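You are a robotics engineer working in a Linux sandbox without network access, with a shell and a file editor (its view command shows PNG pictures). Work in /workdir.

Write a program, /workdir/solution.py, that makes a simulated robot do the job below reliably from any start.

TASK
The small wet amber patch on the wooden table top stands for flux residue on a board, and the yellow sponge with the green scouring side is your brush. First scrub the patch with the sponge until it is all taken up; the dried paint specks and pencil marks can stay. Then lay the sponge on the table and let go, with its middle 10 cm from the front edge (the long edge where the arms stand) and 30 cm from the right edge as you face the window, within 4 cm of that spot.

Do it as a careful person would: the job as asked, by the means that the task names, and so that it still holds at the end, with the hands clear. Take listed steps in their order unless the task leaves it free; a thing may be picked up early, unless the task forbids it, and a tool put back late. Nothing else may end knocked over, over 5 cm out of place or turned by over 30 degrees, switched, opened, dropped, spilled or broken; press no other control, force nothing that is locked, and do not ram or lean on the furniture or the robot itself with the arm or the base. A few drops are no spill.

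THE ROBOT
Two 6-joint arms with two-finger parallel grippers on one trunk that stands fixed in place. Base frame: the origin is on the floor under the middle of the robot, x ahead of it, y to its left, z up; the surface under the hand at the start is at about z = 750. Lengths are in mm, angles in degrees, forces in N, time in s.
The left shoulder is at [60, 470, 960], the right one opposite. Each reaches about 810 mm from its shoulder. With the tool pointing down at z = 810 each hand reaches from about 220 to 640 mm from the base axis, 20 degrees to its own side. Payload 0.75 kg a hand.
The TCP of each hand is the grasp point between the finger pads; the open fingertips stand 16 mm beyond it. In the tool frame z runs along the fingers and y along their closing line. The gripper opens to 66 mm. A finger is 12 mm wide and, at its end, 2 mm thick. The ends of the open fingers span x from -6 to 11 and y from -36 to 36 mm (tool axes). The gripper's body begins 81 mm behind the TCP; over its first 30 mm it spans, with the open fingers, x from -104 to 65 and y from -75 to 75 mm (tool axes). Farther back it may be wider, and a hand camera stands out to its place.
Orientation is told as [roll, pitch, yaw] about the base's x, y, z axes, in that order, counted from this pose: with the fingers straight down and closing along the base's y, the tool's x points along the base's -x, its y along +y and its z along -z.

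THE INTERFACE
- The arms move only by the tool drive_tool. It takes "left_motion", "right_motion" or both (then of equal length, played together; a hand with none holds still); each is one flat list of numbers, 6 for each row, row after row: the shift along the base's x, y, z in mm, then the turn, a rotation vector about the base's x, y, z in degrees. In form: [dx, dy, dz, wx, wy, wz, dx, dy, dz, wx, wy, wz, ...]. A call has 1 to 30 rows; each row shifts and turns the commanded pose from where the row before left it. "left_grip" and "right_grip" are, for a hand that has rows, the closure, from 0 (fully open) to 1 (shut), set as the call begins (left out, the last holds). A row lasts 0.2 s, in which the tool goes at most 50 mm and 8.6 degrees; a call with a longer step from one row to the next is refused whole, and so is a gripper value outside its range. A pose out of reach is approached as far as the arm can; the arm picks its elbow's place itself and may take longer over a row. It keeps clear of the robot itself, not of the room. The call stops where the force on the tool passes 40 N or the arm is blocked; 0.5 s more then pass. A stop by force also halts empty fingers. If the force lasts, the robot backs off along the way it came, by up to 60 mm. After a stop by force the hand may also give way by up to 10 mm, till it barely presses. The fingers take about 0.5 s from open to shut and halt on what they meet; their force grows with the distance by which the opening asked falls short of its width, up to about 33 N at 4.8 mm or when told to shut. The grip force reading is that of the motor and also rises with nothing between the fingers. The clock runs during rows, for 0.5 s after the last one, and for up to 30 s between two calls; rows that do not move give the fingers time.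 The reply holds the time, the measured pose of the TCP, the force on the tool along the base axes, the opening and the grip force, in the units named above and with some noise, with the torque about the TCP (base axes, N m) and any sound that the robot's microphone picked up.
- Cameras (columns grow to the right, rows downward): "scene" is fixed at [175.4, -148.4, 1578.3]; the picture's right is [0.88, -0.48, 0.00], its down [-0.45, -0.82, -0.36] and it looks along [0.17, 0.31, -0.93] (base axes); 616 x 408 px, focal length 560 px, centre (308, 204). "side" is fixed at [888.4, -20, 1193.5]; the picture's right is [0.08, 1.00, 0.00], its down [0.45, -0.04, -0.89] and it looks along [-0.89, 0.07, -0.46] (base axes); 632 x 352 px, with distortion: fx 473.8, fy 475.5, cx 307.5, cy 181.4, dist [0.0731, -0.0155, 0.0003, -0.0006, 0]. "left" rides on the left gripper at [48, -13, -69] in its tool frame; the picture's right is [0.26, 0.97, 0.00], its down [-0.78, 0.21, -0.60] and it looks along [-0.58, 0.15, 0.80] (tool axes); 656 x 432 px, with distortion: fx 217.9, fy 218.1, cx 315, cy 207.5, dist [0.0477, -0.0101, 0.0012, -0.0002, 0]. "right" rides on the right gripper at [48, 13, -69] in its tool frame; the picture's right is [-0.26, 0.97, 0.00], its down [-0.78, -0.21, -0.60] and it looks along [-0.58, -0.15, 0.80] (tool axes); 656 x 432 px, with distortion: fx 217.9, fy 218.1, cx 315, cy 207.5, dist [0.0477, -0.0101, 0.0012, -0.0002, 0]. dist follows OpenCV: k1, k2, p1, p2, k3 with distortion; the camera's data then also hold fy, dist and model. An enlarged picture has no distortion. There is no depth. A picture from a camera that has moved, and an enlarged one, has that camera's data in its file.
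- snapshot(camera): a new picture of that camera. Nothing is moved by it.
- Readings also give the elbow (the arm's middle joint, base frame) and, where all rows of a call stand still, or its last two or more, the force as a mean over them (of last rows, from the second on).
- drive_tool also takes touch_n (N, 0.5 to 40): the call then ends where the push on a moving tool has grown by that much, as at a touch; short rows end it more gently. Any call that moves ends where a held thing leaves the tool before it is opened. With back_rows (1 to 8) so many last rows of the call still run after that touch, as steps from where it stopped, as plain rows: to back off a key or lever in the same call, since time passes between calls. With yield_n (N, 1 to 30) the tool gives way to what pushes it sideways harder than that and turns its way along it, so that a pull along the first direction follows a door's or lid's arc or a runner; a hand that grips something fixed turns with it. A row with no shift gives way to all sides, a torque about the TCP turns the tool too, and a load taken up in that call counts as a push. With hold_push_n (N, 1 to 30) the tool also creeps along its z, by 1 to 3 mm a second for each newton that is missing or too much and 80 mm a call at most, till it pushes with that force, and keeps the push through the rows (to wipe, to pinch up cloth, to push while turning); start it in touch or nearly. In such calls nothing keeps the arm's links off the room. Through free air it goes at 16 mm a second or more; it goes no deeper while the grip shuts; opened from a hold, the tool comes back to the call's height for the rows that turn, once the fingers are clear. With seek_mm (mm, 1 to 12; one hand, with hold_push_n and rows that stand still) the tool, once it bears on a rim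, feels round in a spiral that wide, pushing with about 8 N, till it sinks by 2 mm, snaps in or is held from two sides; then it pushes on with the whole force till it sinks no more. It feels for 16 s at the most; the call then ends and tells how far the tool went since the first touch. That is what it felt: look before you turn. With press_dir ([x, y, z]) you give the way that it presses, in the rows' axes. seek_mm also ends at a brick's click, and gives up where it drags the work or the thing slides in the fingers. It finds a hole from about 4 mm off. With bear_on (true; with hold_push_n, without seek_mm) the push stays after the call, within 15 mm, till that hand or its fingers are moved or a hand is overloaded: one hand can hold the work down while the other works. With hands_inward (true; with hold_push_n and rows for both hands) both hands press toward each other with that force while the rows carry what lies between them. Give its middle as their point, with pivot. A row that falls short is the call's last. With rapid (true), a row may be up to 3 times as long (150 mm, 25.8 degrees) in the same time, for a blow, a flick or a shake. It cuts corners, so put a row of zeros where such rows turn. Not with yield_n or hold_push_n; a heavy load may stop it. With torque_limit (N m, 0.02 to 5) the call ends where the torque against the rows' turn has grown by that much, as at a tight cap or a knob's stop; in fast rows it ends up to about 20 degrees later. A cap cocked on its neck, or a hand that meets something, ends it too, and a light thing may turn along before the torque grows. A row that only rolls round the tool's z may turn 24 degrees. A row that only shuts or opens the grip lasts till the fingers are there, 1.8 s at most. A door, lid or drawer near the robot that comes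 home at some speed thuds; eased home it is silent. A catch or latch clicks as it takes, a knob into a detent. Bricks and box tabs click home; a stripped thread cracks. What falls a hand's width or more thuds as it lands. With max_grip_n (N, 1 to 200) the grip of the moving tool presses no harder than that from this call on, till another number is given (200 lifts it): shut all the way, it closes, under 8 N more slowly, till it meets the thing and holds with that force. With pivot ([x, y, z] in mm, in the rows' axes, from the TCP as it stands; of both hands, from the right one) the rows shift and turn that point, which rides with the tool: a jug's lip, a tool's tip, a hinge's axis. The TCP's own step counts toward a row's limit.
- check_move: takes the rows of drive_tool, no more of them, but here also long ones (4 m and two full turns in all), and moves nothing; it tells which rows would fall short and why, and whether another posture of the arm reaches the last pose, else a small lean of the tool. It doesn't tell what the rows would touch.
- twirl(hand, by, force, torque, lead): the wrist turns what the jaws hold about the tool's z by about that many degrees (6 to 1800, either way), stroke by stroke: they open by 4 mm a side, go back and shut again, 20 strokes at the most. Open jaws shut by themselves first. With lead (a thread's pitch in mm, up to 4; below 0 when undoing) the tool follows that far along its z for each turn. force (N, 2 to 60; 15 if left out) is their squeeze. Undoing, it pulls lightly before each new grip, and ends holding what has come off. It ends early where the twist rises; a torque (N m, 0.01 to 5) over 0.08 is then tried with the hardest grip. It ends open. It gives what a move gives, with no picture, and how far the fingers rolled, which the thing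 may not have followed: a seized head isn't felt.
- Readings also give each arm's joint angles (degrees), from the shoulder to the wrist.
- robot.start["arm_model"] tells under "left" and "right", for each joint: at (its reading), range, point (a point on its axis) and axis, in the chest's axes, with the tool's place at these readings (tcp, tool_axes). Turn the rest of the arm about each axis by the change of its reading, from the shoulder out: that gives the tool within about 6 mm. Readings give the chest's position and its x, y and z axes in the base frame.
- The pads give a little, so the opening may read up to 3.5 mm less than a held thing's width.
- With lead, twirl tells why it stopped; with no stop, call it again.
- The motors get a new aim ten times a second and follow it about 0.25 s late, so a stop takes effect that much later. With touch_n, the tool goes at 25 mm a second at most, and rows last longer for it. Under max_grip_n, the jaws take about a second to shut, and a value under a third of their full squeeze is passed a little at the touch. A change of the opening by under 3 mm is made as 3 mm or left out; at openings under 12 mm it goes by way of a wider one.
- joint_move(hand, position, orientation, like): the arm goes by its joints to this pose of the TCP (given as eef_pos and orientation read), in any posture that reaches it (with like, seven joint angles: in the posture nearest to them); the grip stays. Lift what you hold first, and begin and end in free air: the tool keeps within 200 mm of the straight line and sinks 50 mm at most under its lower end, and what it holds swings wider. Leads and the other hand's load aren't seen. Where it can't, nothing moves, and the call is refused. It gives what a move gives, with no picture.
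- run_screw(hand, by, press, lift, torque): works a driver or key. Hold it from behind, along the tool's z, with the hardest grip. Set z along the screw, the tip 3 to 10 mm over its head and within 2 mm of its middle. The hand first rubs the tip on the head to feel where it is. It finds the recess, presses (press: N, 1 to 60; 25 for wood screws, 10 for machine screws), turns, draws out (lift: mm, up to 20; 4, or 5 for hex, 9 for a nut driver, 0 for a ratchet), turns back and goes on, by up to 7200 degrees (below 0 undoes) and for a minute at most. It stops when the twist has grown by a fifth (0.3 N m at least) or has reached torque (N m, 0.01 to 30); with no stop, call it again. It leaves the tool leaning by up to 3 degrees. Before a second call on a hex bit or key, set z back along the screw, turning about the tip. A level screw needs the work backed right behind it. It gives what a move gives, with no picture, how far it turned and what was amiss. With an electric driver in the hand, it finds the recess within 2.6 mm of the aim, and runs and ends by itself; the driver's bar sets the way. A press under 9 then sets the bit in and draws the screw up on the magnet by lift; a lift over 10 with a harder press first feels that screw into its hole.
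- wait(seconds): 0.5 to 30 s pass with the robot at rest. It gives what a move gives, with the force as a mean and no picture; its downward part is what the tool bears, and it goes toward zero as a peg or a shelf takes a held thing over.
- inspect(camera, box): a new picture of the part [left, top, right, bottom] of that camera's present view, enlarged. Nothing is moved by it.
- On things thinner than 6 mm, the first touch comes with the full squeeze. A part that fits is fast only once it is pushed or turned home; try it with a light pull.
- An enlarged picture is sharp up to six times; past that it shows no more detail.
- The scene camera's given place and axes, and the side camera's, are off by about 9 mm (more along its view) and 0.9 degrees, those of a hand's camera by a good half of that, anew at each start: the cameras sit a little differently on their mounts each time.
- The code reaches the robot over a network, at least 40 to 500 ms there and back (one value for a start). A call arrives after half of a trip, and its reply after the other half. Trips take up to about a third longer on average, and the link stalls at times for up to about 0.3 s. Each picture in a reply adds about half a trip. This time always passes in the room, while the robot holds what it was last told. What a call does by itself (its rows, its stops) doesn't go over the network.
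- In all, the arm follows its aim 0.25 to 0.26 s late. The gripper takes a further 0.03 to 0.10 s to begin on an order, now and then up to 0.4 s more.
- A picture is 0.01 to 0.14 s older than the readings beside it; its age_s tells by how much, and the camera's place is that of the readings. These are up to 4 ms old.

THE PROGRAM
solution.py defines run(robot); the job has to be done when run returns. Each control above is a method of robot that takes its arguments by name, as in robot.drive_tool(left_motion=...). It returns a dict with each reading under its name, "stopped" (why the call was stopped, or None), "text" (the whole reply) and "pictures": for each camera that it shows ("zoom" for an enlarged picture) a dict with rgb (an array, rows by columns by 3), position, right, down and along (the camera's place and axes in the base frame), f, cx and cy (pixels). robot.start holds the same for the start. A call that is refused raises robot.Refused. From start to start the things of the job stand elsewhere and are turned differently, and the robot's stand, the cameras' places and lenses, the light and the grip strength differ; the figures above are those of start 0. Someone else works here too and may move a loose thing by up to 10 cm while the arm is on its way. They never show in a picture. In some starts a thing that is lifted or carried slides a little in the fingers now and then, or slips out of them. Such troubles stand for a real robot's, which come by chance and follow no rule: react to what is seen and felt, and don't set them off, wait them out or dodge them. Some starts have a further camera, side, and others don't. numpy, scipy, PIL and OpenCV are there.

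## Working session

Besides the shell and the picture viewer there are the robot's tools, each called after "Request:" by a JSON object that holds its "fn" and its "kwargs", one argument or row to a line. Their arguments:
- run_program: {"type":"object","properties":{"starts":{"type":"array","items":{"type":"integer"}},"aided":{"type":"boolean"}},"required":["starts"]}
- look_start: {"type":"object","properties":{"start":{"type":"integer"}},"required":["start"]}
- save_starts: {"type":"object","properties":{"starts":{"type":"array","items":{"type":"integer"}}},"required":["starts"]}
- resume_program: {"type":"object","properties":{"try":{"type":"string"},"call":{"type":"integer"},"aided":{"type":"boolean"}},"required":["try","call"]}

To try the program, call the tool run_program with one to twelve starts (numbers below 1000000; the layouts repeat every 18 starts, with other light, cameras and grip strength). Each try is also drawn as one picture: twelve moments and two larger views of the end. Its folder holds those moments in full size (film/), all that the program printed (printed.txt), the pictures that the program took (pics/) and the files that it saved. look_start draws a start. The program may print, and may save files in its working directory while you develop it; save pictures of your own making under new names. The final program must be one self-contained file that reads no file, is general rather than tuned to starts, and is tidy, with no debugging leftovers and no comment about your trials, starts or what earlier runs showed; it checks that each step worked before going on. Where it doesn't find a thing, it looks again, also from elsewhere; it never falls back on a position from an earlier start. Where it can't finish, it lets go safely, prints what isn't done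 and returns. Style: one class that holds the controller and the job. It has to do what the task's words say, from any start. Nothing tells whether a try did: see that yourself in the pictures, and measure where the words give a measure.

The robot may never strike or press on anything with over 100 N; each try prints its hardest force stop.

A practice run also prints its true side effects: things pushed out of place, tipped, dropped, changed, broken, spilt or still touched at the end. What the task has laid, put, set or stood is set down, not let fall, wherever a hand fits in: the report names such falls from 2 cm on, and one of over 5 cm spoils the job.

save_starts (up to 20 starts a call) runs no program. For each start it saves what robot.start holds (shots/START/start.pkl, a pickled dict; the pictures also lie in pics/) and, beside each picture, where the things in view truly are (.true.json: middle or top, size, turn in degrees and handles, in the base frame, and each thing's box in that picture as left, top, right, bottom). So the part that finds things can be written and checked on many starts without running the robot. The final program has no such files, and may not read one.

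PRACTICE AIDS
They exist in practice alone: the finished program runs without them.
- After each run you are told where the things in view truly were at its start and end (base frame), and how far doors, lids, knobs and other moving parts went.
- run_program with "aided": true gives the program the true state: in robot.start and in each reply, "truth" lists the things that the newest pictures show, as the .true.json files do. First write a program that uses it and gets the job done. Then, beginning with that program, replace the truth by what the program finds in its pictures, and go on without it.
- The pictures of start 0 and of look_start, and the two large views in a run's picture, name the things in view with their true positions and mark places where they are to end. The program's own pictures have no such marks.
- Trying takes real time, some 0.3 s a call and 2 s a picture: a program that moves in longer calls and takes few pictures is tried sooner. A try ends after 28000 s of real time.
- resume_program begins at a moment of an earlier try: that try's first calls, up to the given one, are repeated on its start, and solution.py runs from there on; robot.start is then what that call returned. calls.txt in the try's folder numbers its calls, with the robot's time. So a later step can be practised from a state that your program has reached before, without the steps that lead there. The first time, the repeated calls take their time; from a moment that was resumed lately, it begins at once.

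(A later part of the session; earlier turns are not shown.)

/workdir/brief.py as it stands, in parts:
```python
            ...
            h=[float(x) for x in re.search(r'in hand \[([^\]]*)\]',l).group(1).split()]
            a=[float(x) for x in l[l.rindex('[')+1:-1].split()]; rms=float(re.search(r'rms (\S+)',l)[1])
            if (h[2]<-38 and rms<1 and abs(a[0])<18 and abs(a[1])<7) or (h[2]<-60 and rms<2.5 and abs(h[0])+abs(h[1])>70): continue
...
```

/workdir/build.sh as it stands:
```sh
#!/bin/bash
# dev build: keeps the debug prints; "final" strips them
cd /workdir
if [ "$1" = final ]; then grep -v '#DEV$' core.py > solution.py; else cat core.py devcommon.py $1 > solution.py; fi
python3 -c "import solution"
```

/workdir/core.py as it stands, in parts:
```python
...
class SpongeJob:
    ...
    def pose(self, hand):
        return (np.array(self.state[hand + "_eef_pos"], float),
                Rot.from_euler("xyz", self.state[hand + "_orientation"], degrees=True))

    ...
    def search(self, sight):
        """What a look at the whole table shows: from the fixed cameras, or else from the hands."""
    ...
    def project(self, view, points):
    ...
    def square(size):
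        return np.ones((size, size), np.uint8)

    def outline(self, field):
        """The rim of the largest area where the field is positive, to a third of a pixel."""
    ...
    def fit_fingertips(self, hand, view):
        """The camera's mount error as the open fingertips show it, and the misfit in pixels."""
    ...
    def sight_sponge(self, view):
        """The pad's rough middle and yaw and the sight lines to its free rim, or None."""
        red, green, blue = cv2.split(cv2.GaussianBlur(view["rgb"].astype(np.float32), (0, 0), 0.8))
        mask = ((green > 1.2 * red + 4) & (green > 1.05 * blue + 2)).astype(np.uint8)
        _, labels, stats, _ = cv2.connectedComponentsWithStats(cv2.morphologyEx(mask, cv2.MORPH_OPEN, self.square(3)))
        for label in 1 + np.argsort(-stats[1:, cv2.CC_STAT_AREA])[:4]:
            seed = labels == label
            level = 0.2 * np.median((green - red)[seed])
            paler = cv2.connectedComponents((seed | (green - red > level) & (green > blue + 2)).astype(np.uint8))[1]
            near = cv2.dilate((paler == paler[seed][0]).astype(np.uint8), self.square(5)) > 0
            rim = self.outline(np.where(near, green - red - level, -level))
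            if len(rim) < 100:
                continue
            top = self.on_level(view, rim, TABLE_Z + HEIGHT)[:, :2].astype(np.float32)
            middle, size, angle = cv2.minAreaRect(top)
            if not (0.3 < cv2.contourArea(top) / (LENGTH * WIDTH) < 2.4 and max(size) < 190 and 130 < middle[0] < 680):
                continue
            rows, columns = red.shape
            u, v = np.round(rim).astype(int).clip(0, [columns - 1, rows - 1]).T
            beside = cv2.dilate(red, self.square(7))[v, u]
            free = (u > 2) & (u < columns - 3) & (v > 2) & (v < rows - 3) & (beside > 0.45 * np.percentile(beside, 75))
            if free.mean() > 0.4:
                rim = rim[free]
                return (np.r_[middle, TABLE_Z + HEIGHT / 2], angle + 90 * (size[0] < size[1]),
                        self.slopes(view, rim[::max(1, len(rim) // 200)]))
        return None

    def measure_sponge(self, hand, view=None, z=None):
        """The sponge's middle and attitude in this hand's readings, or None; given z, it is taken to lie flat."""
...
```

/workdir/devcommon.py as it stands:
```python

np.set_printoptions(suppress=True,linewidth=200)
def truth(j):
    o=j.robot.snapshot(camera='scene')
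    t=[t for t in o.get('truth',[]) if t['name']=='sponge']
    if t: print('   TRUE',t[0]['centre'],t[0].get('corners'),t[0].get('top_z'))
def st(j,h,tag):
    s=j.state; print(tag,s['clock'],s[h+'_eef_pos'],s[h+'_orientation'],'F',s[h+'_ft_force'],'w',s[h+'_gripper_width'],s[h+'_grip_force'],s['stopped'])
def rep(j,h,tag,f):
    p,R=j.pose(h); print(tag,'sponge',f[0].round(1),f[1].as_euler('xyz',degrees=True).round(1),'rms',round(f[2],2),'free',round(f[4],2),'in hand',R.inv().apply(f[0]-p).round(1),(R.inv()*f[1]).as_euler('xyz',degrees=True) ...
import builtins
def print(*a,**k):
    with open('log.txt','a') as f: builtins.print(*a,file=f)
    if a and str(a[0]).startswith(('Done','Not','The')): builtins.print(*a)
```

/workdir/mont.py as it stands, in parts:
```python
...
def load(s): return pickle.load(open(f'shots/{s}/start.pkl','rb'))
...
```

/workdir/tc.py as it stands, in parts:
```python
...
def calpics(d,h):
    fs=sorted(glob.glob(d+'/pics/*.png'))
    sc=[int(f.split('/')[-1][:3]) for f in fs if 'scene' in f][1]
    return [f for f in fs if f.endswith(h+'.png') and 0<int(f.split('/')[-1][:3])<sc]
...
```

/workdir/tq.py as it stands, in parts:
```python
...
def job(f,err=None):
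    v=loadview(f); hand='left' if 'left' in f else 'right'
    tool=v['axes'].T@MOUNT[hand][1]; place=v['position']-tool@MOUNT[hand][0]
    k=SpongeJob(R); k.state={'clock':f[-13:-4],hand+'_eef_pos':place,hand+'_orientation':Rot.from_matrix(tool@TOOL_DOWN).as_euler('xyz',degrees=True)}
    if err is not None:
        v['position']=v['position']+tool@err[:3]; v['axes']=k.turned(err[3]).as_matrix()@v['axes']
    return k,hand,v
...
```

View /workdir/v/a.png

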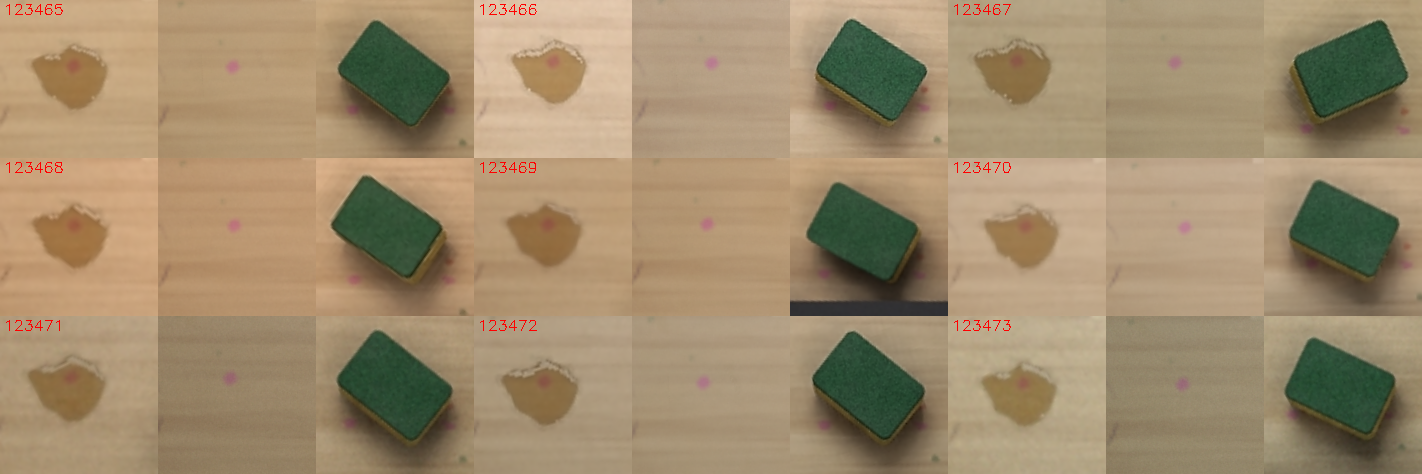

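View /workdir/runs/034_start123473/film.png

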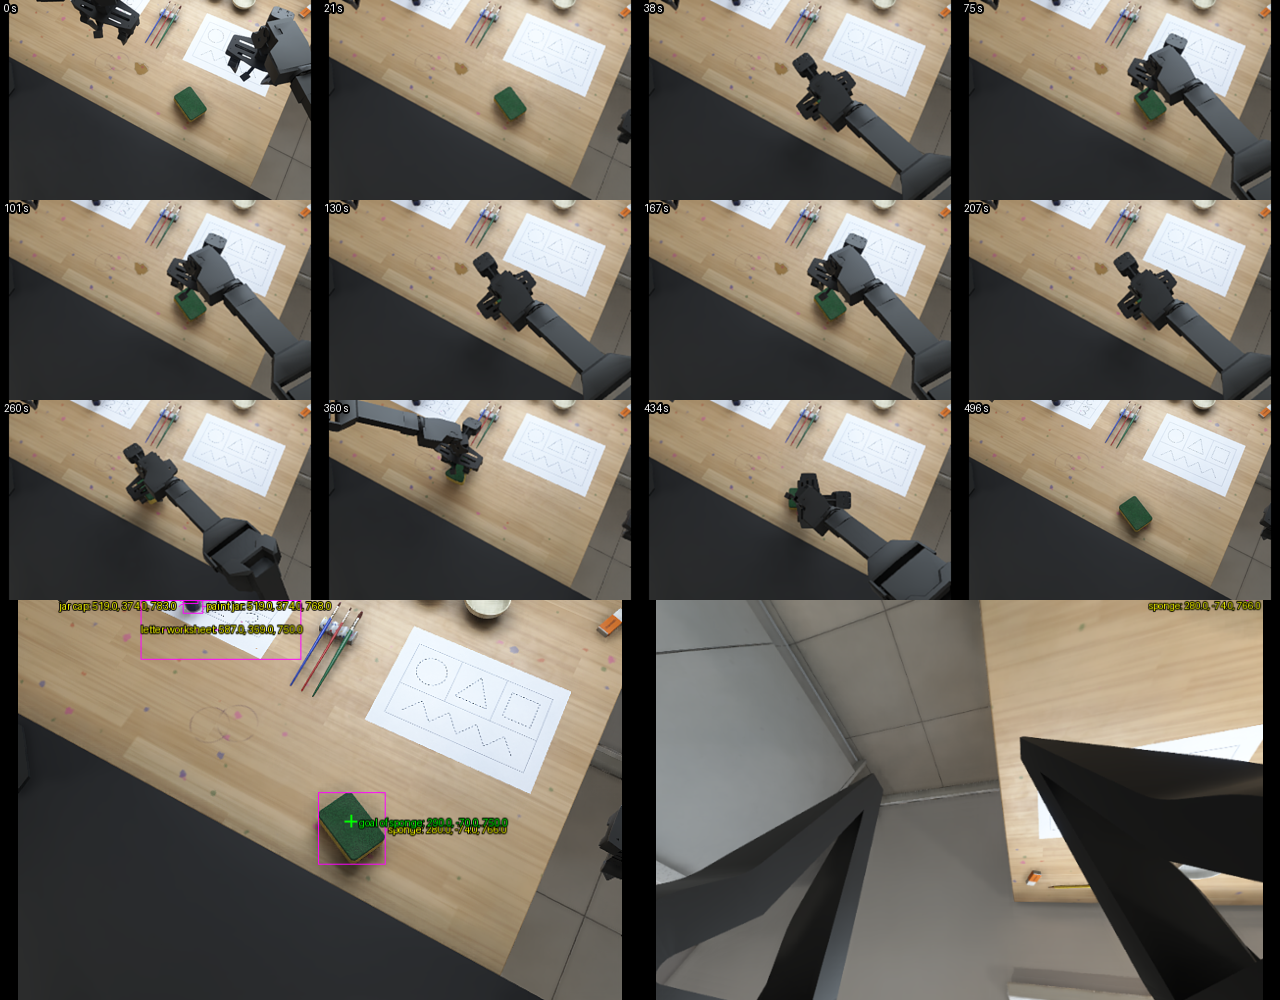

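```bash
cd /workdir && cat > tu.py <<'E'
from tq import *
from tc import calpics
d=sys.argv[1]; h=sys.argv[2]; lo,hi=int(sys.argv[3]),int(sys.argv[4])
fits=[job(f)[0].fit_fingertips(h,job(f)[2]) for f in calpics(d,h)]
err=min(fits,key=lambda x:x[1])[0]
for f in sorted(glob.glob(d+'/pics/*_%s.png'%h)):
    n=int(f.split('/')[-1][:3])
    if lo<=n<=hi:
        k,_,v=job(f,err); p,Rr=k.pose(h); print(p.round(),Rr.as_euler('xyz',degrees=True).round(),end=''); k.measure_sponge(h,v)
E
python3 tu.py runs/034_start123473 right 20 240 | cut -c1-210; sed -n 20,70p runs/034_start123473/calls.txt | cut -c1-170
```

```text
  fingertips right [-1.3 -0.6  5.  -0.2] 0.15
[ 321. -102.  903.] [ 0. -1.  0.]   right 021_right sponge [ 318.2 -103.1  769.6] [ 4.3  0.3 60.6] rms 0.17 in hand [  -4.9   -1.8 -133.2] [ 4.9  0.8 60.4]
[ 295. -109.  867.] [-10.   1.  60.]   right 026_right sponge [ 322.4 -109.6  765.5] [ 2.6  1.9 59.5] rms 0.2 in hand [  14.7   -5.1 -103.8] [13.1  0.8 -0.5]
[ 295. -109.  867.] [-10.   1.  60.]   right 027_right sponge [ 322.2 -109.6  765.7] [ 3.   2.1 59.5] rms 0.18 in hand [  14.7   -5.1 -103.6] [13.5  1.  -0.5]
[ 304. -108.  820.] [-12.   1.  60.]   right 030_right sponge [521.2 256.4 751.2] [-14.6  46.2 -51.6] rms 1.76 in hand [425.4   5.7 -60.1] [ -20.9   57.8 -116.8]
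[ 321. -108.  900.] [-1.  3. -0.]   right 035_right sponge [ 318.2 -102.   770.6] [ 4.2  0.3 60.7] rms 0.17 in hand [   3.6    6.9 -129.4] [ 2.  -1.5 60.7]
[ 295. -109.  876.] [-8.  1. 60.]   right 040_right sponge [ 321.3 -108.8  766. ] [ 3.2  2.2 59.7] rms 0.19 in hand [  14.9   -6.6 -112.1] [11.5  1.2 -0.2]
[ 297. -110.  877.] [-12.   1.  60.]   right 042_right sponge [ 321.2 -110.   765.4] [ 2.8  2.2 59.6] rms 0.19 in hand [  13.7    1.6 -113.5] [14.5  1.5 -0.5]
[ 302. -109.  820.] [-12.   2.  60.]   right 045_right sponge [551.  264.9 755.6] [ 3.3 14.4 -6.2] rms 2.18 in hand [450.9 -16.6 -52.4] [ 10.8  24.5 -63.7]
[ 319. -110.  899.] [-0.  3. -0.]   right 050_right sponge [ 318.6 -102.   770.3] [ 4.2  0.1 60.7] rms 0.17 in hand [   6.1    8.7 -128.2] [ 1.7 -1.8 60.7]
[ 296. -110.  876.] [-8.  1. 60.]   right 055_right sponge [ 321.1 -108.8  766. ] [ 3.1  2.1 59.7] rms 0.19 in hand [  14.3   -4.9 -111.4] [11.6  1.5 -0.3]
[ 295. -114.  870.] [-12.   2.  60.]   right 058_right sponge [ 321.7 -110.   765.3] [ 3.   2.4 59.4] rms 0.19 in hand [  20.8    0.6 -106.4] [15.   0.2 -0.4]
[ 303. -109.  821.] [-12.   2.  59.]   right 062_right no sighting
[ 322. -108.  900.] [-0.  3. -0.]   right 067_right sponge [ 318.4 -101.8  770.4] [ 4.1  0.3 60.7] rms 0.16 in hand [   3.     6.6 -129.9] [ 1.8 -1.1 60.9]
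[ 295. -108.  875.] [-8.  1. 60.]   right 071_right sponge [ 321.2 -109.   766. ] [ 3.1  2.1 59.7] rms 0.21 in hand [  15.2   -7.1 -111.2] [11.4  0.9 -0.3]
[ 296. -112.  873.] [-12.   1.  60.]   right 073_right sponge [ 321.5 -109.9  765.6] [ 3.   2.2 59.5] rms 0.2 in hand [  16.6    1.6 -109.4] [14.9  1.1 -0.5]
[ 304. -109.  820.] [-12.   1.  60.]   right 077_right sponge [777.6 716.2 677.6] [62.8 32.5 29.6] rms 1.56 in hand [ 954.    28.9 -119.7] [ 76.8  36.9 -22.4]
[ 322. -108.  898.] [-1.  3. -0.]   right 082_right sponge [ 318.6 -102.1  770.3] [ 4.1  0.2 60.7] rms 0.16 in hand [   3.3    7.2 -128. ] [ 1.9 -1.7 61.2]
[ 295. -109.  877.] [-8.  1. 60.]   right 086_right sponge [ 320.9 -108.8  766. ] [ 3.1  2.1 59.7] rms 0.19 in hand [  14.7   -6.1 -112.9] [11.3  1.2 -0.3]
[ 295. -111.  873.] [-12.   1.  60.]   right 090_right sponge [ 321.7 -110.   765.7] [ 3.2  2.2 59.5] rms 0.19 in hand [  16.7    0.5 -109.3] [15.1  1.  -0.2]
[ 302. -111.  820.] [-12.   3.  59.]   right 092_right no sighting
[ 321. -110.  899.] [-1.  3. -0.]   right 097_right sponge [ 318.7 -102.   770.2] [ 4.2  0.2 60.7] rms 0.16 in hand [   4.     9.2 -128.3] [ 2.1 -1.7 60.8]
[ 296. -109.  877.] [-8.  1. 60.]   right 101_right sponge [ 321.  -108.6  765.8] [ 3.1  2.1 59.8] rms 0.2 in hand [  14.6   -5.9 -112.8] [11.2  1.3 -0. ]
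[ 295. -112.  871.] [-12.   2.  60.]   right 105_right sponge [ 322.  -110.   765.4] [ 2.7  2.1 59.5] rms 0.18 in hand [  18.2    0.2 -107.1] [14.7  0.4 -0.5]
[ 302. -110.  822.] [-13.   2.  59.]   right 107_right no sighting
[ 322. -107.  900.] [-0.  3.  0.]   right 112_right sponge [ 318.5 -102.   770.4] [ 4.2  0.3 60.7] rms 0.17 in hand [   2.8    6.2 -129.6] [ 2.2 -1.3 60.6]
[ 294. -109.  877.] [-8.  1. 60.]   right 116_right sponge [ 321.1 -108.8  765.9] [ 3.   2.  59.7] rms 0.19 in hand [  16.    -6.9 -112.8] [11.2  1.  -0. ]
[ 295. -113.  871.] [-12.   2.  60.]   right 120_right sponge [ 321.8 -110.1  765.1] [ 2.6  2.1 59.5] rms 0.19 in hand [  18.6    1.5 -107.9] [15.   0.4 -0.5]
[ 303. -110.  818.] [-12.   2.  59.]   right 123_right no sighting
[ 321. -108.  899.] [-0.  3. -0.]   right 127_right sponge [ 318.6 -102.   770.3] [ 4.1  0.1 60.7] rms 0.17 in hand [   3.9    7.1 -128.8] [ 1.8 -1.7 61.2]
[ 296. -110.  877.] [-8.  1. 60.]   right 131_right sponge [ 321.  -108.8  766. ] [ 3.1  2.1 59.7] rms 0.18 in hand [  15.    -4.7 -112.5] [11.4  1.3 -0.2]
[ 295. -113.  871.] [-12.   2.  60.]   right 134_right sponge [ 321.6 -110.   765.4] [ 3.2  2.2 59.5] rms 0.19 in hand [  19.8    0.6 -107.3] [15.4  0.1 -0.4]
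[ 303. -110.  821.] [-12.   3.  60.]   right 137_right no sighting
[ 321. -109.  899.] [-1.  2.  0.]   right 141_right sponge [ 318.5 -102.   770.1] [ 4.2  0.  60.7] rms 0.17 in hand [   3.3    9.  -128.3] [ 2.4 -1.8 60.6]
[ 296. -108.  877.] [-8.  1. 60.]   right 146_right sponge [ 321.  -108.7  766.1] [ 2.9  2.  59.7] rms 0.19 in hand [  13.1   -6.3 -113. ] [10.9  1.5 -0.1]
[ 302. -107.  821.] [-12.   1.  60.]   right 149_right sponge [784.8 726.3 676.7] [62.7 35.8 27.7] rms 1.55 in hand [ 965.1   19.5 -131.8] [ 76.8  41.  -24. ]
[ 319. -105.  900.] [-0.  3.  0.]   right 154_right sponge [ 318.3 -102.   770.1] [ 4.3  0.1 60.8] rms 0.17 in hand [   5.6    3.4 -129.9] [ 2.1 -1.4 60.7]
[ 297. -109.  876.] [-8.  1. 60.]   right 158_right sponge [ 321.2 -108.7  766. ] [ 3.   2.2 59.7] rms 0.18 in hand [  13.6   -4.8 -111.4] [11.2  1.6 -0.2]
[ 295. -112.  871.] [-12.   2.  60.]   right 161_right sponge [ 321.8 -110.1  765.1] [ 2.5  2.1 59.5] rms 0.19 in hand [  18.8    0.3 -107.5] [14.6  0.3 -0.4]
[ 304. -110.  819.] [-13.   2.  59.]   right 165_right no sighting
[ 321. -108.  900.] [-0.  3. -0.]   right 169_right sponge [ 318.4 -101.6  770.6] [ 4.2  0.2 60.7] rms 0.17 in hand [   4.4    6.9 -129.4] [ 1.8 -1.5 60.9]
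[ 295. -108.  874.] [-8.  1. 60.]   right 174_right sponge [ 321.2 -108.7  765.7] [ 2.9  2.  59.7] rms 0.2 in hand [  14.5   -7.5 -110.7] [11.1  1.2 -0.3]
[ 296. -110.  877.] [-12.   1.  60.]   right 176_right sponge [ 321.5 -110.3  765.2] [ 2.7  2.2 59.5] rms 0.17 in hand [  13.7    1.9 -113.4] [15.   1.6 -0.4]
[ 302. -110.  820.] [-12.   2.  60.]   right 179_right no sighting
[ 321. -108.  901.] [-0.  3. -0.]   right 184_right sponge [ 318.6 -102.   770.6] [ 4.2  0.4 60.7] rms 0.17 in hand [   3.6    7.2 -130. ] [ 2.1 -1.4 60.8]
[ 296. -109.  876.] [-8.  1. 60.]   right 188_right sponge [ 321.2 -108.7  765.9] [ 2.9  2.1 59.7] rms 0.19 in hand [  14.3   -5.6 -111.8] [11.2  1.1 -0.3]
[ 296. -110.  876.] [-12.   1.  60.]   right 190_right sponge [ 321.5 -110.1  765.2] [ 2.9  2.1 59.6] rms 0.18 in hand [  14.3    1.6 -112.4] [14.9  1.3 -0.4]
[ 303. -110.  821.] [-12.   1.  60.]   right 193_right sponge [600.8 453.7 757.8] [39.  50.7  6.5] rms 1.46 in hand [638.7  35.4 -40.1] [ 55.4  58.7 -40. ]
[ 322. -108.  900.] [-0.  3. -1.]   right 198_right sponge [ 318.3 -101.9  770.6] [ 4.1  0.4 60.6] rms 0.17 in hand [   2.3    7.1 -129.3] [ 1.9 -1.4 61.2]
[ 295. -110.  876.] [-8.  1. 60.]   right 202_right sponge [ 321.3 -108.8  765.9] [ 3.1  2.1 59.7] rms 0.2 in hand [  16.    -6.5 -111.7] [11.5  1.  -0.6]
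[ 295. -111.  876.] [-12.   1.  60.]   right 204_right sponge [ 321.1 -110.   765.4] [ 3.2  2.3 59.5] rms 0.19 in hand [  14.9    1.1 -112.5] [15.1  1.6 -0.2]
[ 303. -111.  820.] [-12.   3.  60.]   right 208_right no sighting
[ 319. -108.  899.] [-1.  3. -0.]   right 212_right sponge [ 318.4 -102.1  770.2] [ 4.2  0.4 60.6] rms 0.16 in hand [   5.4    7.7 -128.9] [ 2.2 -1.8 60.8]
[ 295. -108.  876.] [-8.  1. 60.]   right 217_right sponge [ 320.9 -108.6  766. ] [ 3.2  2.1 59.7] rms 0.18 in hand [  14.6   -6.9 -111.7] [11.3  0.9  0. ]
[ 303. -105.  822.] [-12.   1.  61.]   right 220_right sponge [782.9 726.  675.6] [63.  34.4 29.1] rms 1.53 in hand [ 961.1   18.5 -136.7] [ 76.2  39.4 -23.6]
[ 318. -106.  899.] [-1.  3.  0.]   right 224_right sponge [ 318.2 -102.1  770.1] [ 4.6  0.3 60.7] rms 0.18 in hand [   6.8    5.8 -129. ] [ 2.4 -1.7 60.6]
[ 297. -110.  877.] [-8.  1. 60.]   right 229_right sponge [ 321.1 -108.7  766.3] [ 3.1  2.2 59.8] rms 0.17 in hand [  15.4   -4.9 -112. ] [10.9  1.  -0.2]
[ 303. -107.  822.] [-12.   0.  60.]   right 232_right sponge [ 327.4 -110.5  764.6] [ 1.   0.7 59.2] rms 0.92 in hand [  9.1 -10.2 -61.2] [12.9  0.4 -1.1]
[ 334. -111.  777.] [ 1.  1. 59.]   right 239_right no sighting
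20 23.6 s check_move
21 26.4 s drive_tool
22 26.5 s snapshot
23 26.6 s snapshot
24 28.4 s drive_tool
25 29.6 s drive_tool
26 29.7 s snapshot
27 31.1 s drive_tool
28 32.3 s drive_tool
29 35.1 s drive_tool
30 35.1 s snapshot
31 35.2 s check_move
32 35.3 s check_move
33 38.1 s drive_tool
34 38.2 s snapshot
35 39.4 s drive_tool
36 39.5 s snapshot
37 41.3 s drive_tool
38 42.5 s drive_tool
39 42.5 s snapshot
40 44.0 s drive_tool
41 45.2 s drive_tool
42 48.0 s drive_tool
43 48.0 s snapshot
44 48.2 s check_move
45 48.2 s check_move
46 51.0 s drive_tool
47 51.1 s snapshot
48 52.3 s drive_tool
49 53.5 s drive_tool
50 53.5 s snapshot
51 55.4 s drive_tool
52 56.6 s drive_tool
53 56.7 s snapshot
54 58.2 s drive_tool
55 59.4 s drive_tool
56 62.2 s drive_tool
57 62.3 s snapshot
58 62.4 s check_move
59 62.5 s check_move
60 65.3 s drive_tool
61 65.3 s snapshot
62 66.5 s drive_tool
63 66.6 s snapshot
64 68.5 s drive_tool
65 69.6 s drive_tool
66 69.7 s snapshot
67 71.3 s drive_tool
68 72.5 s drive_tool
69 75.3 s drive_tool
70 75.3 s snapshot
```

```bash
cd /workdir && cat > tv.py <<'E'
from tq import *
def tiles(fs):
    ims=[]
    for f in fs:
        k,h,v=job(f); s=k.sight_sponge(v)
        im=cv2.resize(v['rgb'][:,:,::-1],None,fx=2,fy=2,interpolation=cv2.INTER_CUBIC)
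        if s:
            px=k.project(v,v['position']+np.c_[s[2],np.ones(len(s[2]))]@v['axes']*100)
            for p in px: cv2.circle(im,tuple((p*2+.5).round().astype(int).tolist()),2,(0,0,255),-1)
        ims.append(cv2.resize(im,None,fx=.55,fy=.55,interpolation=cv2.INTER_AREA))
    if len(ims)%2: ims.append(ims[0]*0)
    cv2.imwrite('v/a.png',np.vstack([np.hstack(ims[i:i+2]) for i in range(0,len(ims),2)]))
if __name__=='__main__': tiles(sys.argv[1:])
E
P=runs/034_start123473/pics; python3 tv.py $P/030_right.png $P/062_right.png $P/232_right.png $P/239_right.png
python3 - <<'E'
import cv2,numpy as np
im=cv2.imread('/workdir/runs/034_start123473/pics/062_right.png')[:,:,::-1].astype(np.float32)
im=cv2.GaussianBlur(im,(0,0),.8)
for y in range(100,300,20): print(y,[tuple(im[y,x].round().astype(int).tolist()) for x in range(280,420,20)])
E
```

```text
100 [(45, 86, 61), (44, 84, 61), (42, 78, 58), (27, 54, 34), (59, 50, 29), (83, 72, 48), (110, 98, 71)]
120 [(48, 93, 68), (44, 81, 60), (43, 82, 59), (39, 78, 54), (59, 48, 29), (80, 67, 44), (112, 102, 75)]
140 [(44, 83, 61), (47, 90, 65), (45, 91, 64), (39, 83, 57), (68, 59, 32), (77, 65, 42), (114, 103, 76)]
160 [(48, 95, 67), (46, 91, 64), (47, 92, 64), (42, 84, 61), (89, 80, 37), (81, 70, 47), (45, 54, 54)]
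180 [(53, 99, 73), (45, 91, 64), (42, 85, 60), (48, 90, 67), (95, 86, 40), (84, 73, 52), (58, 62, 58)]
200 [(57, 101, 77), (50, 96, 71), (49, 96, 70), (51, 93, 70), (58, 65, 40), (122, 117, 95), (159, 154, 122)]
220 [(62, 106, 84), (56, 102, 78), (51, 96, 71), (51, 93, 70), (46, 82, 61), (172, 168, 138), (169, 162, 130)]
240 [(213, 224, 206), (128, 149, 132), (110, 132, 112), (85, 114, 92), (130, 141, 118), (173, 168, 135), (180, 174, 141)]
260 [(224, 235, 221), (211, 216, 194), (190, 190, 164), (188, 186, 160), (182, 177, 147), (175, 170, 137), (173, 166, 135)]
280 [(223, 244, 244), (218, 228, 212), (201, 203, 177), (183, 181, 152), (179, 175, 142), (178, 174, 142), (171, 165, 132)]
```

View /workdir/v/a.png

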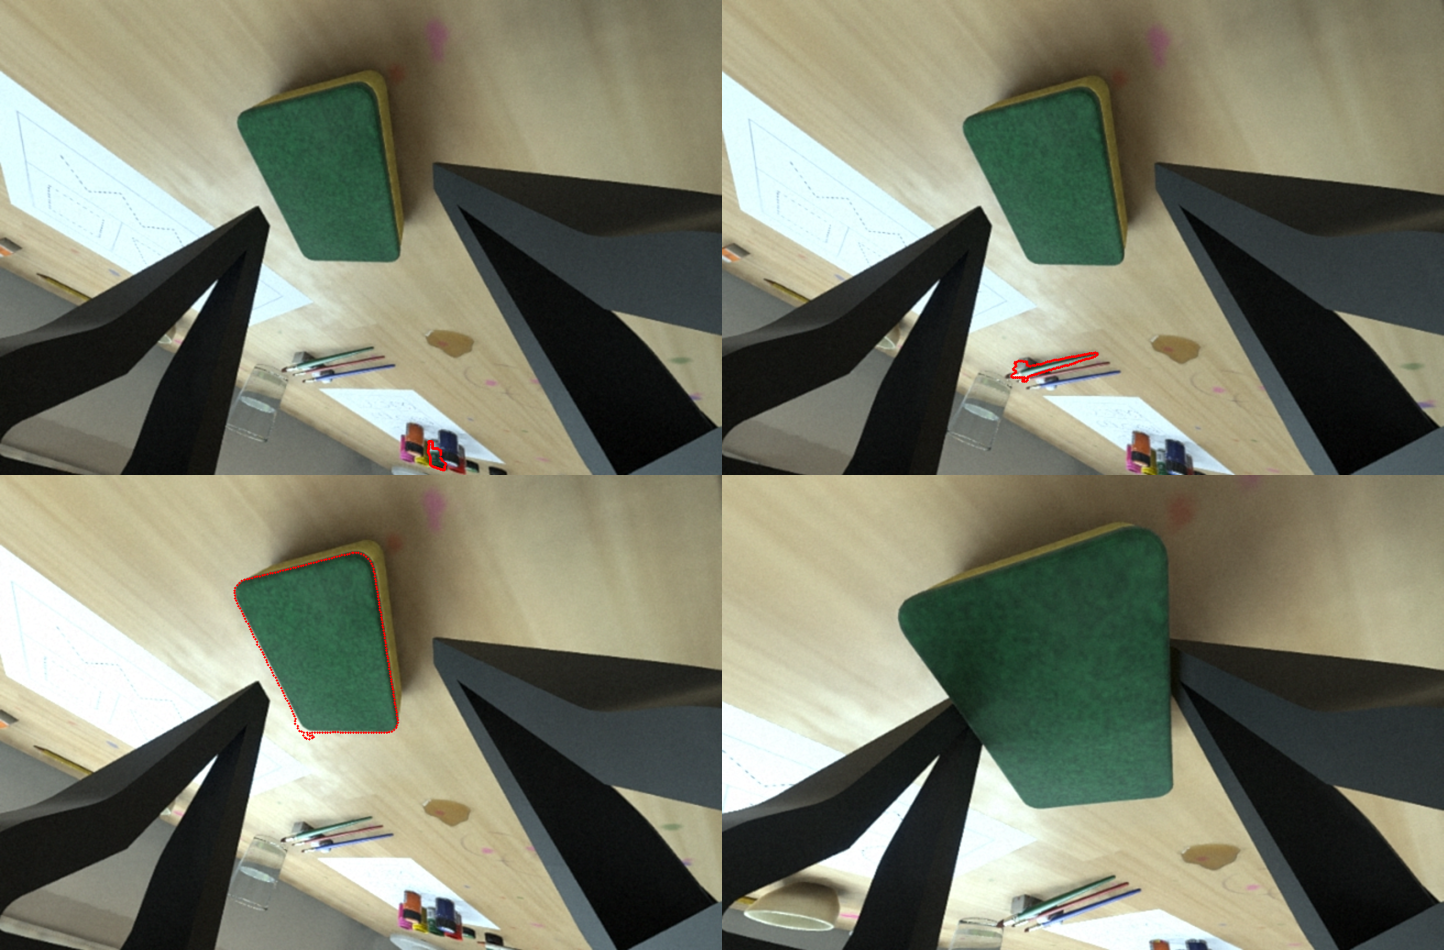

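```bash
cd /workdir && cat > tw.py <<'E'
from tq import *
from tc import calpics
import types,inspect,textwrap,core_v11
src=textwrap.dedent(inspect.getsource(core_v11.SpongeJob.sight_sponge))
def variant(q):
    s=src
    if q:
        s=s.replace("paler = cv2.connectedComponents((seed | (green - red > level) & (green > blue + 2)).astype(np.uint8))[1]",
          "field = np.minimum(green - red - level, green - %f * red)\n        paler = cv2.connectedComponents((seed | (field > 0) & (green > blue + 2)).astype(np.uint8))[1]"%q)
        s=s.replace("np.where(near, green - red - level, -level)","np.where(near, field, -level)")
        assert s.count('field')==3
    g=dict(vars(core_v11)); exec(s,g); return g['sight_sponge']
QS=(0,1.05,1.08,1.11,1.14); VS=[variant(q) for q in QS]
def one(d):
    out=[]
    for h in ('left','right'):
        with contextlib.redirect_stdout(io.StringIO()):
            fits=[job(f)[0].fit_fingertips(h,job(f)[2]) for f in calpics(d,h)]
        err=min(fits,key=lambda x:x[1])[0]
        for f in sorted(glob.glob(d+'/pics/*_%s.png'%h)):
            k,_,v=job(f,err); row=[]
            for fn in VS:
                k.sight_sponge=types.MethodType(fn,k); b=io.StringIO()
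                with contextlib.redirect_stdout(b): seen=k.measure_sponge(h,v)
                m=re.search(r'rms (\S+)',b.getvalue())
                row.append((float(m[1]) if m else np.inf, None if seen is None else np.r_[seen[0],seen[1].as_euler('xyz',degrees=True)]))
            out.append((f,k.pose(h)[0],row))
    return out
if __name__=='__main__':
    with Pool(4) as p: r=sum(p.map(one,sorted(glob.glob('runs/03[01234]_start*')),1),[])
    pickle.dump(r,open('tw.pkl','wb')); print(len(r))
    for i,q in enumerate(QS):
        rms=np.array([x[2][i][0] for x in r]); both=[x for x in r if x[2][0][0]<.4 and x[2][i][1] is not None]
        dv=np.array([x[2][i][1]-x[2][0][1] for x in both])
        print(q,'<.4',(rms<.4).sum(),'<.7',(rms<.7).sum(),'<1.2',(rms<1.2).sum(),'lost',sum(x[2][0][0]<.7 and x[2][i][0]>1.2 for x in r),'dz',np.percentile(dv[:,2],[1,50,99]).round(2),'dxy99',np.percentile(np.abs(dv[:,:2]).max(1),99).round(2),'dtilt99',np.percentile(np.abs(dv[:,3:5]).max(1),99).round(2))
E
export OMP_NUM_THREADS=1 OPENBLAS_NUM_THREADS=1; time python3 tw.py
```

```text
1363
0 <.4 1072 <.7 1146 <1.2 1171 lost 0 dz [0. 0. 0.] dxy99 0.0 dtilt99 0.0
1.05 <.4 1089 <.7 1164 <1.2 1184 lost 0 dz [-0.2   0.    0.15] dxy99 0.3 dtilt99 0.4
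1.08 <.4 1109 <.7 1167 <1.2 1187 lost 0 dz [-1.28 -0.14  0.04] dxy99 1.07 dtilt99 0.85
1.11 <.4 1102 <.7 1167 <1.2 1185 lost 0 dz [-2.46 -0.42 -0.1 ] dxy99 1.85 dtilt99 1.03
1.14 <.4 1096 <.7 1164 <1.2 1186 lost 0 dz [-3.44 -0.76 -0.23] dxy99 2.54 dtilt99 1.34
real	1m4.420s
user	1m37.669s
sys	0m24.722s
```

```bash
cd /workdir && python3 - <<'E'
import pickle,numpy as np,collections
r=pickle.load(open('tw.pkl','rb'))
print('123473:',[[round(y[0],2) for y in x[2]] for x in r if '123473' in x[0] and x[2][0][0]>.7][:30])
# failures at 1.08, by run, where the hand is low or hovering near a sponge
bad=[x for x in r if x[2][2][0]>.7 and int(x[0].split('/')[-1][:3])>16]
for x in bad:
    if x[1][2]<845 or x[2][2][0]<np.inf: print(x[0][5:],x[1].round(),[round(y[0],2) for y in x[2]])
E
```

```text
123473: [[1.4, 1.34, 1.31, 1.44, inf], [inf, inf, inf, inf, inf], [1.76, 0.22, 0.19, 0.17, 0.16], [2.18, 0.26, 0.19, 0.18, 0.17], [inf, 0.22, 0.18, 0.17, 0.17], [1.56, 0.24, 0.19, 0.17, 0.17], [inf, 0.41, 0.19, 0.16, 0.17], [inf, 1.41, 0.2, 0.18, 0.18], [inf, 1.86, 0.19, 0.18, 0.18], [inf, 0.25, 0.19, 0.18, 0.17], [1.55, 0.25, 0.19, 0.18, 0.17], [inf, 0.24, 0.19, 0.17, 0.17], [inf, 0.33, 0.2, 0.19, 0.18], [1.46, 0.27, 0.19, 0.17, 0.17], [inf, 0.24, 0.2, 0.18, 0.18], [1.53, 0.26, 0.2, 0.18, 0.17], [0.92, 0.23, 0.19, 0.17, 0.16], [inf, 0.63, 0.22, 0.23, 0.26]]
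030_start7004/pics/172_right.png [319.   4. 780.] [0.91, 0.91, 0.9, 0.88, 0.89]
030_start7004/pics/175_right.png [319.   4. 777.] [1.09, 1.09, 1.03, 1.05, 1.04]
030_start7005/pics/017_left.png [418.  93. 856.] [2.13, 2.12, 2.13, 2.11, 2.12]
030_start7005/pics/084_left.png [313.   6. 780.] [1.12, 1.11, 1.05, 1.09, 1.03]
030_start7005/pics/163_right.png [317.  -4. 781.] [1.29, 1.29, 1.31, 1.33, 1.28]
030_start7006/pics/025_left.png [425. 101. 855.] [2.94, 2.89, 2.85, 1.46, 1.47]
030_start7008/pics/120_left.png [333.  14. 779.] [1.19, 1.15, 1.18, 1.2, 1.15]
030_start7008/pics/199_right.png [305.  -2. 781.] [0.91, 0.91, 0.92, 0.92, 0.88]
030_start7008/pics/201_right.png [305.  -2. 778.] [1.22, 1.23, 1.22, 1.26, 1.22]
030_start7009/pics/176_right.png [317.   2. 779.] [0.86, 0.86, 0.91, 0.89, 0.94]
030_start7010/pics/020_left.png [367. 160. 853.] [2.95, 2.95, 2.96, 1.76, inf]
031_start90009/pics/093_right.png [311.  10. 813.] [1.85, 1.82, 1.04, inf, inf]
031_start90011/pics/027_left.png [385. 117. 845.] [inf, inf, inf, inf, inf]
031_start90012/pics/033_left.png [370.  50. 853.] [1.5, 3.4, 3.36, 3.28, 1.49]
031_start90014/pics/023_left.png [346. 147. 888.] [0.85, 0.85, 0.84, 0.84, 0.85]
032_start90012/pics/018_left.png [370.  48. 856.] [1.47, 1.5, 3.29, 3.27, 1.55]
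033_start123456/pics/017_left.png [369.  45. 856.] [1.47, 3.2, 3.43, 3.36, 3.31]
033_start123458/pics/045_right.png [ 406. -111.  778.] [1.51, 1.44, 1.42, 1.4, 1.4]
033_start123461/pics/172_right.png [308. -12. 779.] [0.85, 0.85, 0.84, 0.84, 0.82]
033_start123462/pics/092_left.png [317.  -8. 782.] [0.74, 0.74, 0.75, 0.78, 0.77]
033_start123462/pics/198_right.png [313.   7. 779.] [0.77, 0.76, 0.76, 0.79, 0.77]
034_start123465/pics/088_left.png [310.   4. 779.] [0.84, 0.84, 0.81, 0.83, 0.8]
034_start123466/pics/020_left.png [421. 100. 853.] [2.78, 2.77, 2.79, 2.85, 2.78]
034_start123466/pics/092_left.png [306.   4. 780.] [2.72, 2.72, 2.8, 2.78, 2.83]
034_start123466/pics/121_left.png [310.   3. 779.] [3.19, 3.18, 3.14, 3.29, 3.24]
034_start123466/pics/148_left.png [312.   1. 781.] [0.75, 0.77, 0.77, 0.75, 0.77]
034_start123466/pics/150_left.png [313.  -0. 779.] [1.16, 1.16, 1.14, 1.12, 1.07]
034_start123466/pics/152_left.png [313.  -1. 777.] [1.62, 1.57, 1.53, 1.66, 1.6]
034_start123469/pics/133_right.png [ 327. -162.  951.] [1.56, 1.56, 1.55, 1.57, 1.57]
034_start123471/pics/149_right.png [ 324. -164.  950.] [1.04, 1.04, 1.03, 1.03, 1.04]
034_start123472/pics/179_right.png [318.   2. 777.] [0.88, 0.88, 0.87, 0.86, 0.87]
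```

```bash
cd /workdir && python3 - <<'E'
s=open('core.py').read()
old='''            paler = cv2.connectedComponents((seed | (green - red > level) & (green > blue + 2)).astype(np.uint8))[1]
            near = cv2.dilate((paler == paler[seed][0]).astype(np.uint8), self.square(5)) > 0
            rim = self.outline(np.where(near, green - red - level, -level))
'''
new='''            greenness = green - np.maximum(red + level, 1.08 * red)     # glare may be faintly green too
            paler = cv2.connectedComponents((seed | (greenness > 0) & (green > blue + 2)).astype(np.uint8))[1]
            near = cv2.dilate((paler == paler[seed][0]).astype(np.uint8), self.square(5)) > 0
            rim = self.outline(np.where(near, greenness, -level))
'''
assert old in s; s=s.replace(old,new)
open('core.py','w').write(s)
E
R=runs; python3 tv.py $R/034_start123466/pics/092_left.png $R/034_start123466/pics/152_left.png $R/033_start123458/pics/045_right.png $R/030_start7005/pics/163_right.png $R/034_start123469/pics/133_right.png $R/034_start123466/pics/020_left.png
```

```text
(no output)
```

View /workdir/v/a.png

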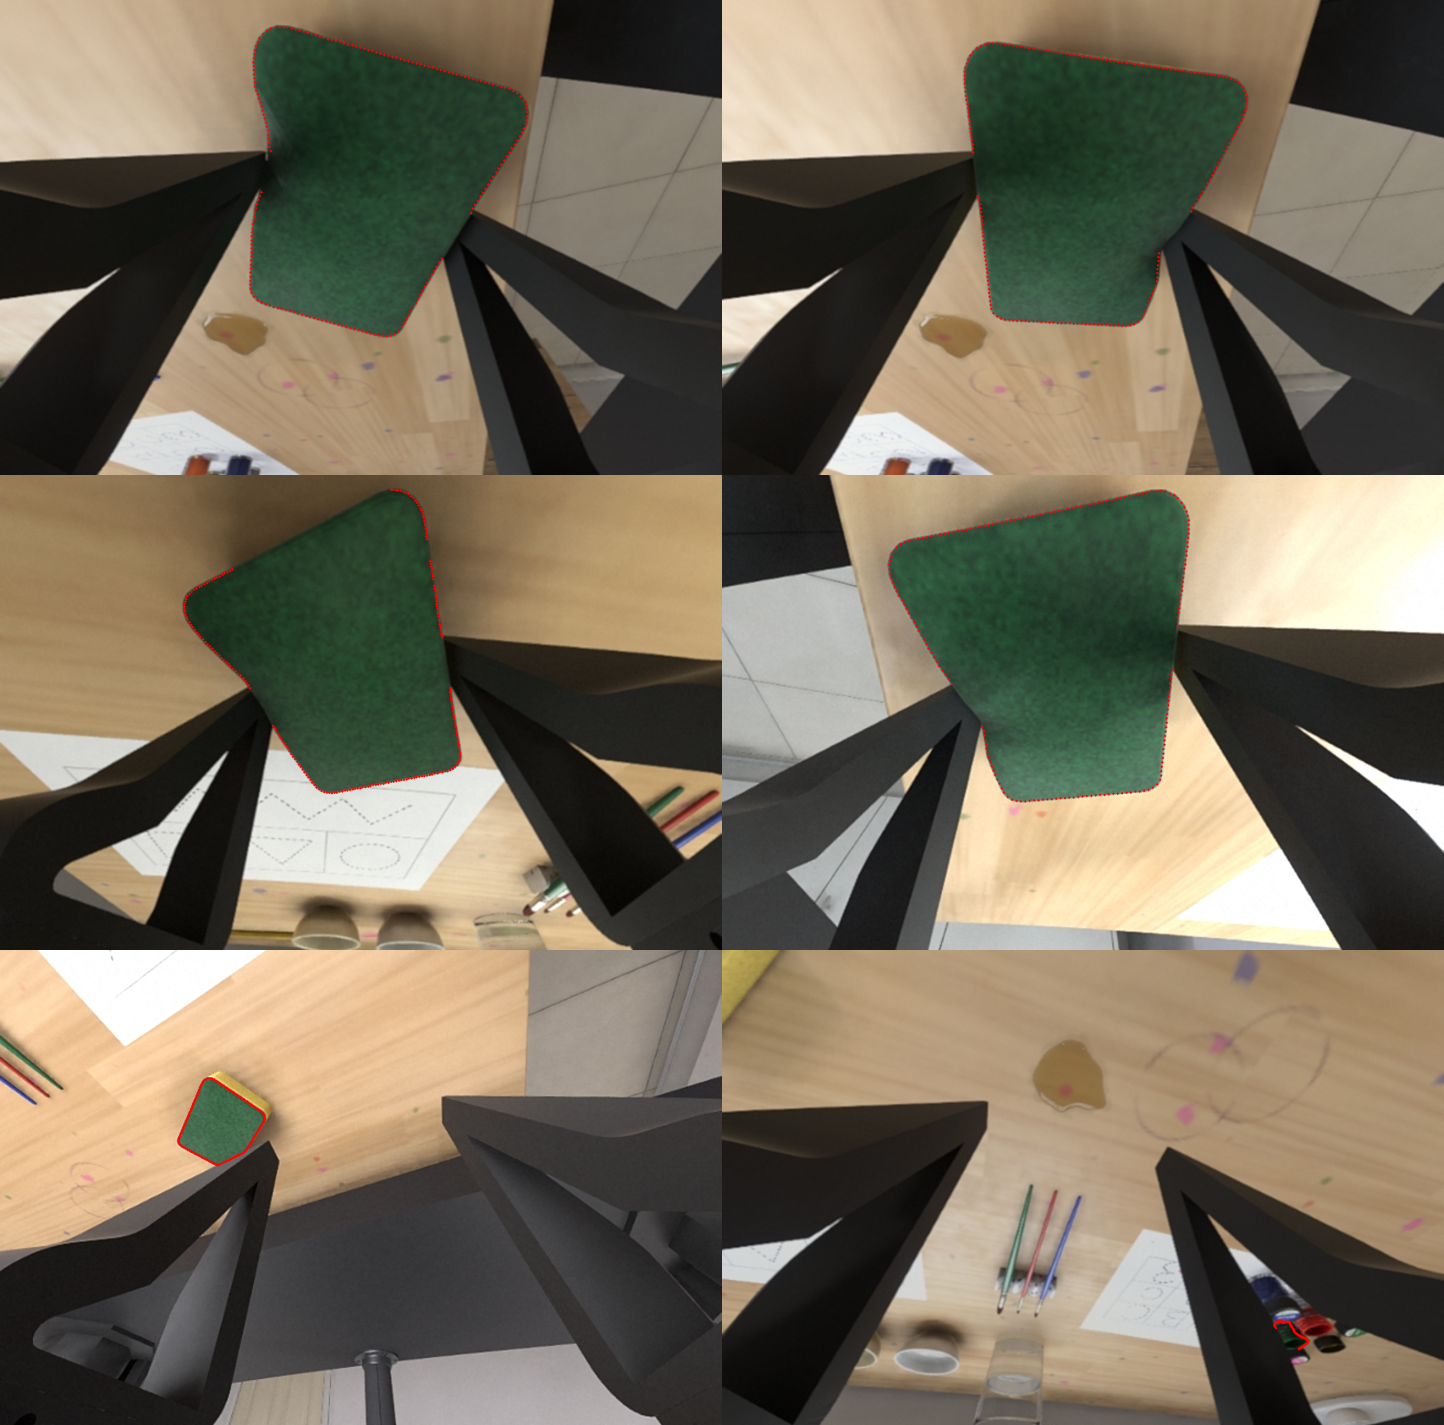

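```bash
cd /workdir && cat > tx.py <<'E'
from tq import *
out=[]
for f in sorted(glob.glob('shots/*/pics/000_left.png')+glob.glob('shots/*/pics/000_right.png')+glob.glob('runs/03[0134]*/pics/000_left.png')+glob.glob('runs/03[0134]*/pics/000_right.png')):
    im=cv2.GaussianBlur(cv2.imread(f)[:,:,::-1].astype(np.float32),(0,0),1.5); r,g,b=cv2.split(im)
    wood=(r>1.12*b)&(r>.95*g)&(r>90)&(r<245)
    out.append((np.median((r/g)[wood]),f))
out.sort(); v=np.array([x[0] for x in out]); print(len(v),np.percentile(v,[0,1,5,25,50,75,95,100]).round(3)); print(out[:6]); print([x for x in out if '123473' in x[1]])
E
python3 tx.py
```

```text
180 [1.045 1.1   1.118 1.142 1.16  1.183 1.209 1.294]
[(np.float32(1.0446006), 'runs/034_start123473/pics/000_right.png'), (np.float32(1.0989788), 'runs/030_start7003/pics/000_right.png'), (np.float32(1.10051), 'shots/142/pics/000_right.png'), (np.float32(1.1012578), 'runs/033_start123461/pics/000_right.png'), (np.float32(1.1075732), 'shots/113/pics/000_left.png'), (np.float32(1.1079206), 'shots/132/pics/000_right.png')]
[(np.float32(1.0446006), 'runs/034_start123473/pics/000_right.png'), (np.float32(1.1185962), 'runs/034_start123473/pics/000_left.png')]
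```

```bash
cd /workdir && cp core.py core_v12.py && ./build.sh final && awk 'length>120' solution.py; grep -n -i -E "DEV|dbg|trace|open\(|pickle|fills_hand" solution.py; wc -l solution.py
```

```text
847 solution.py
```

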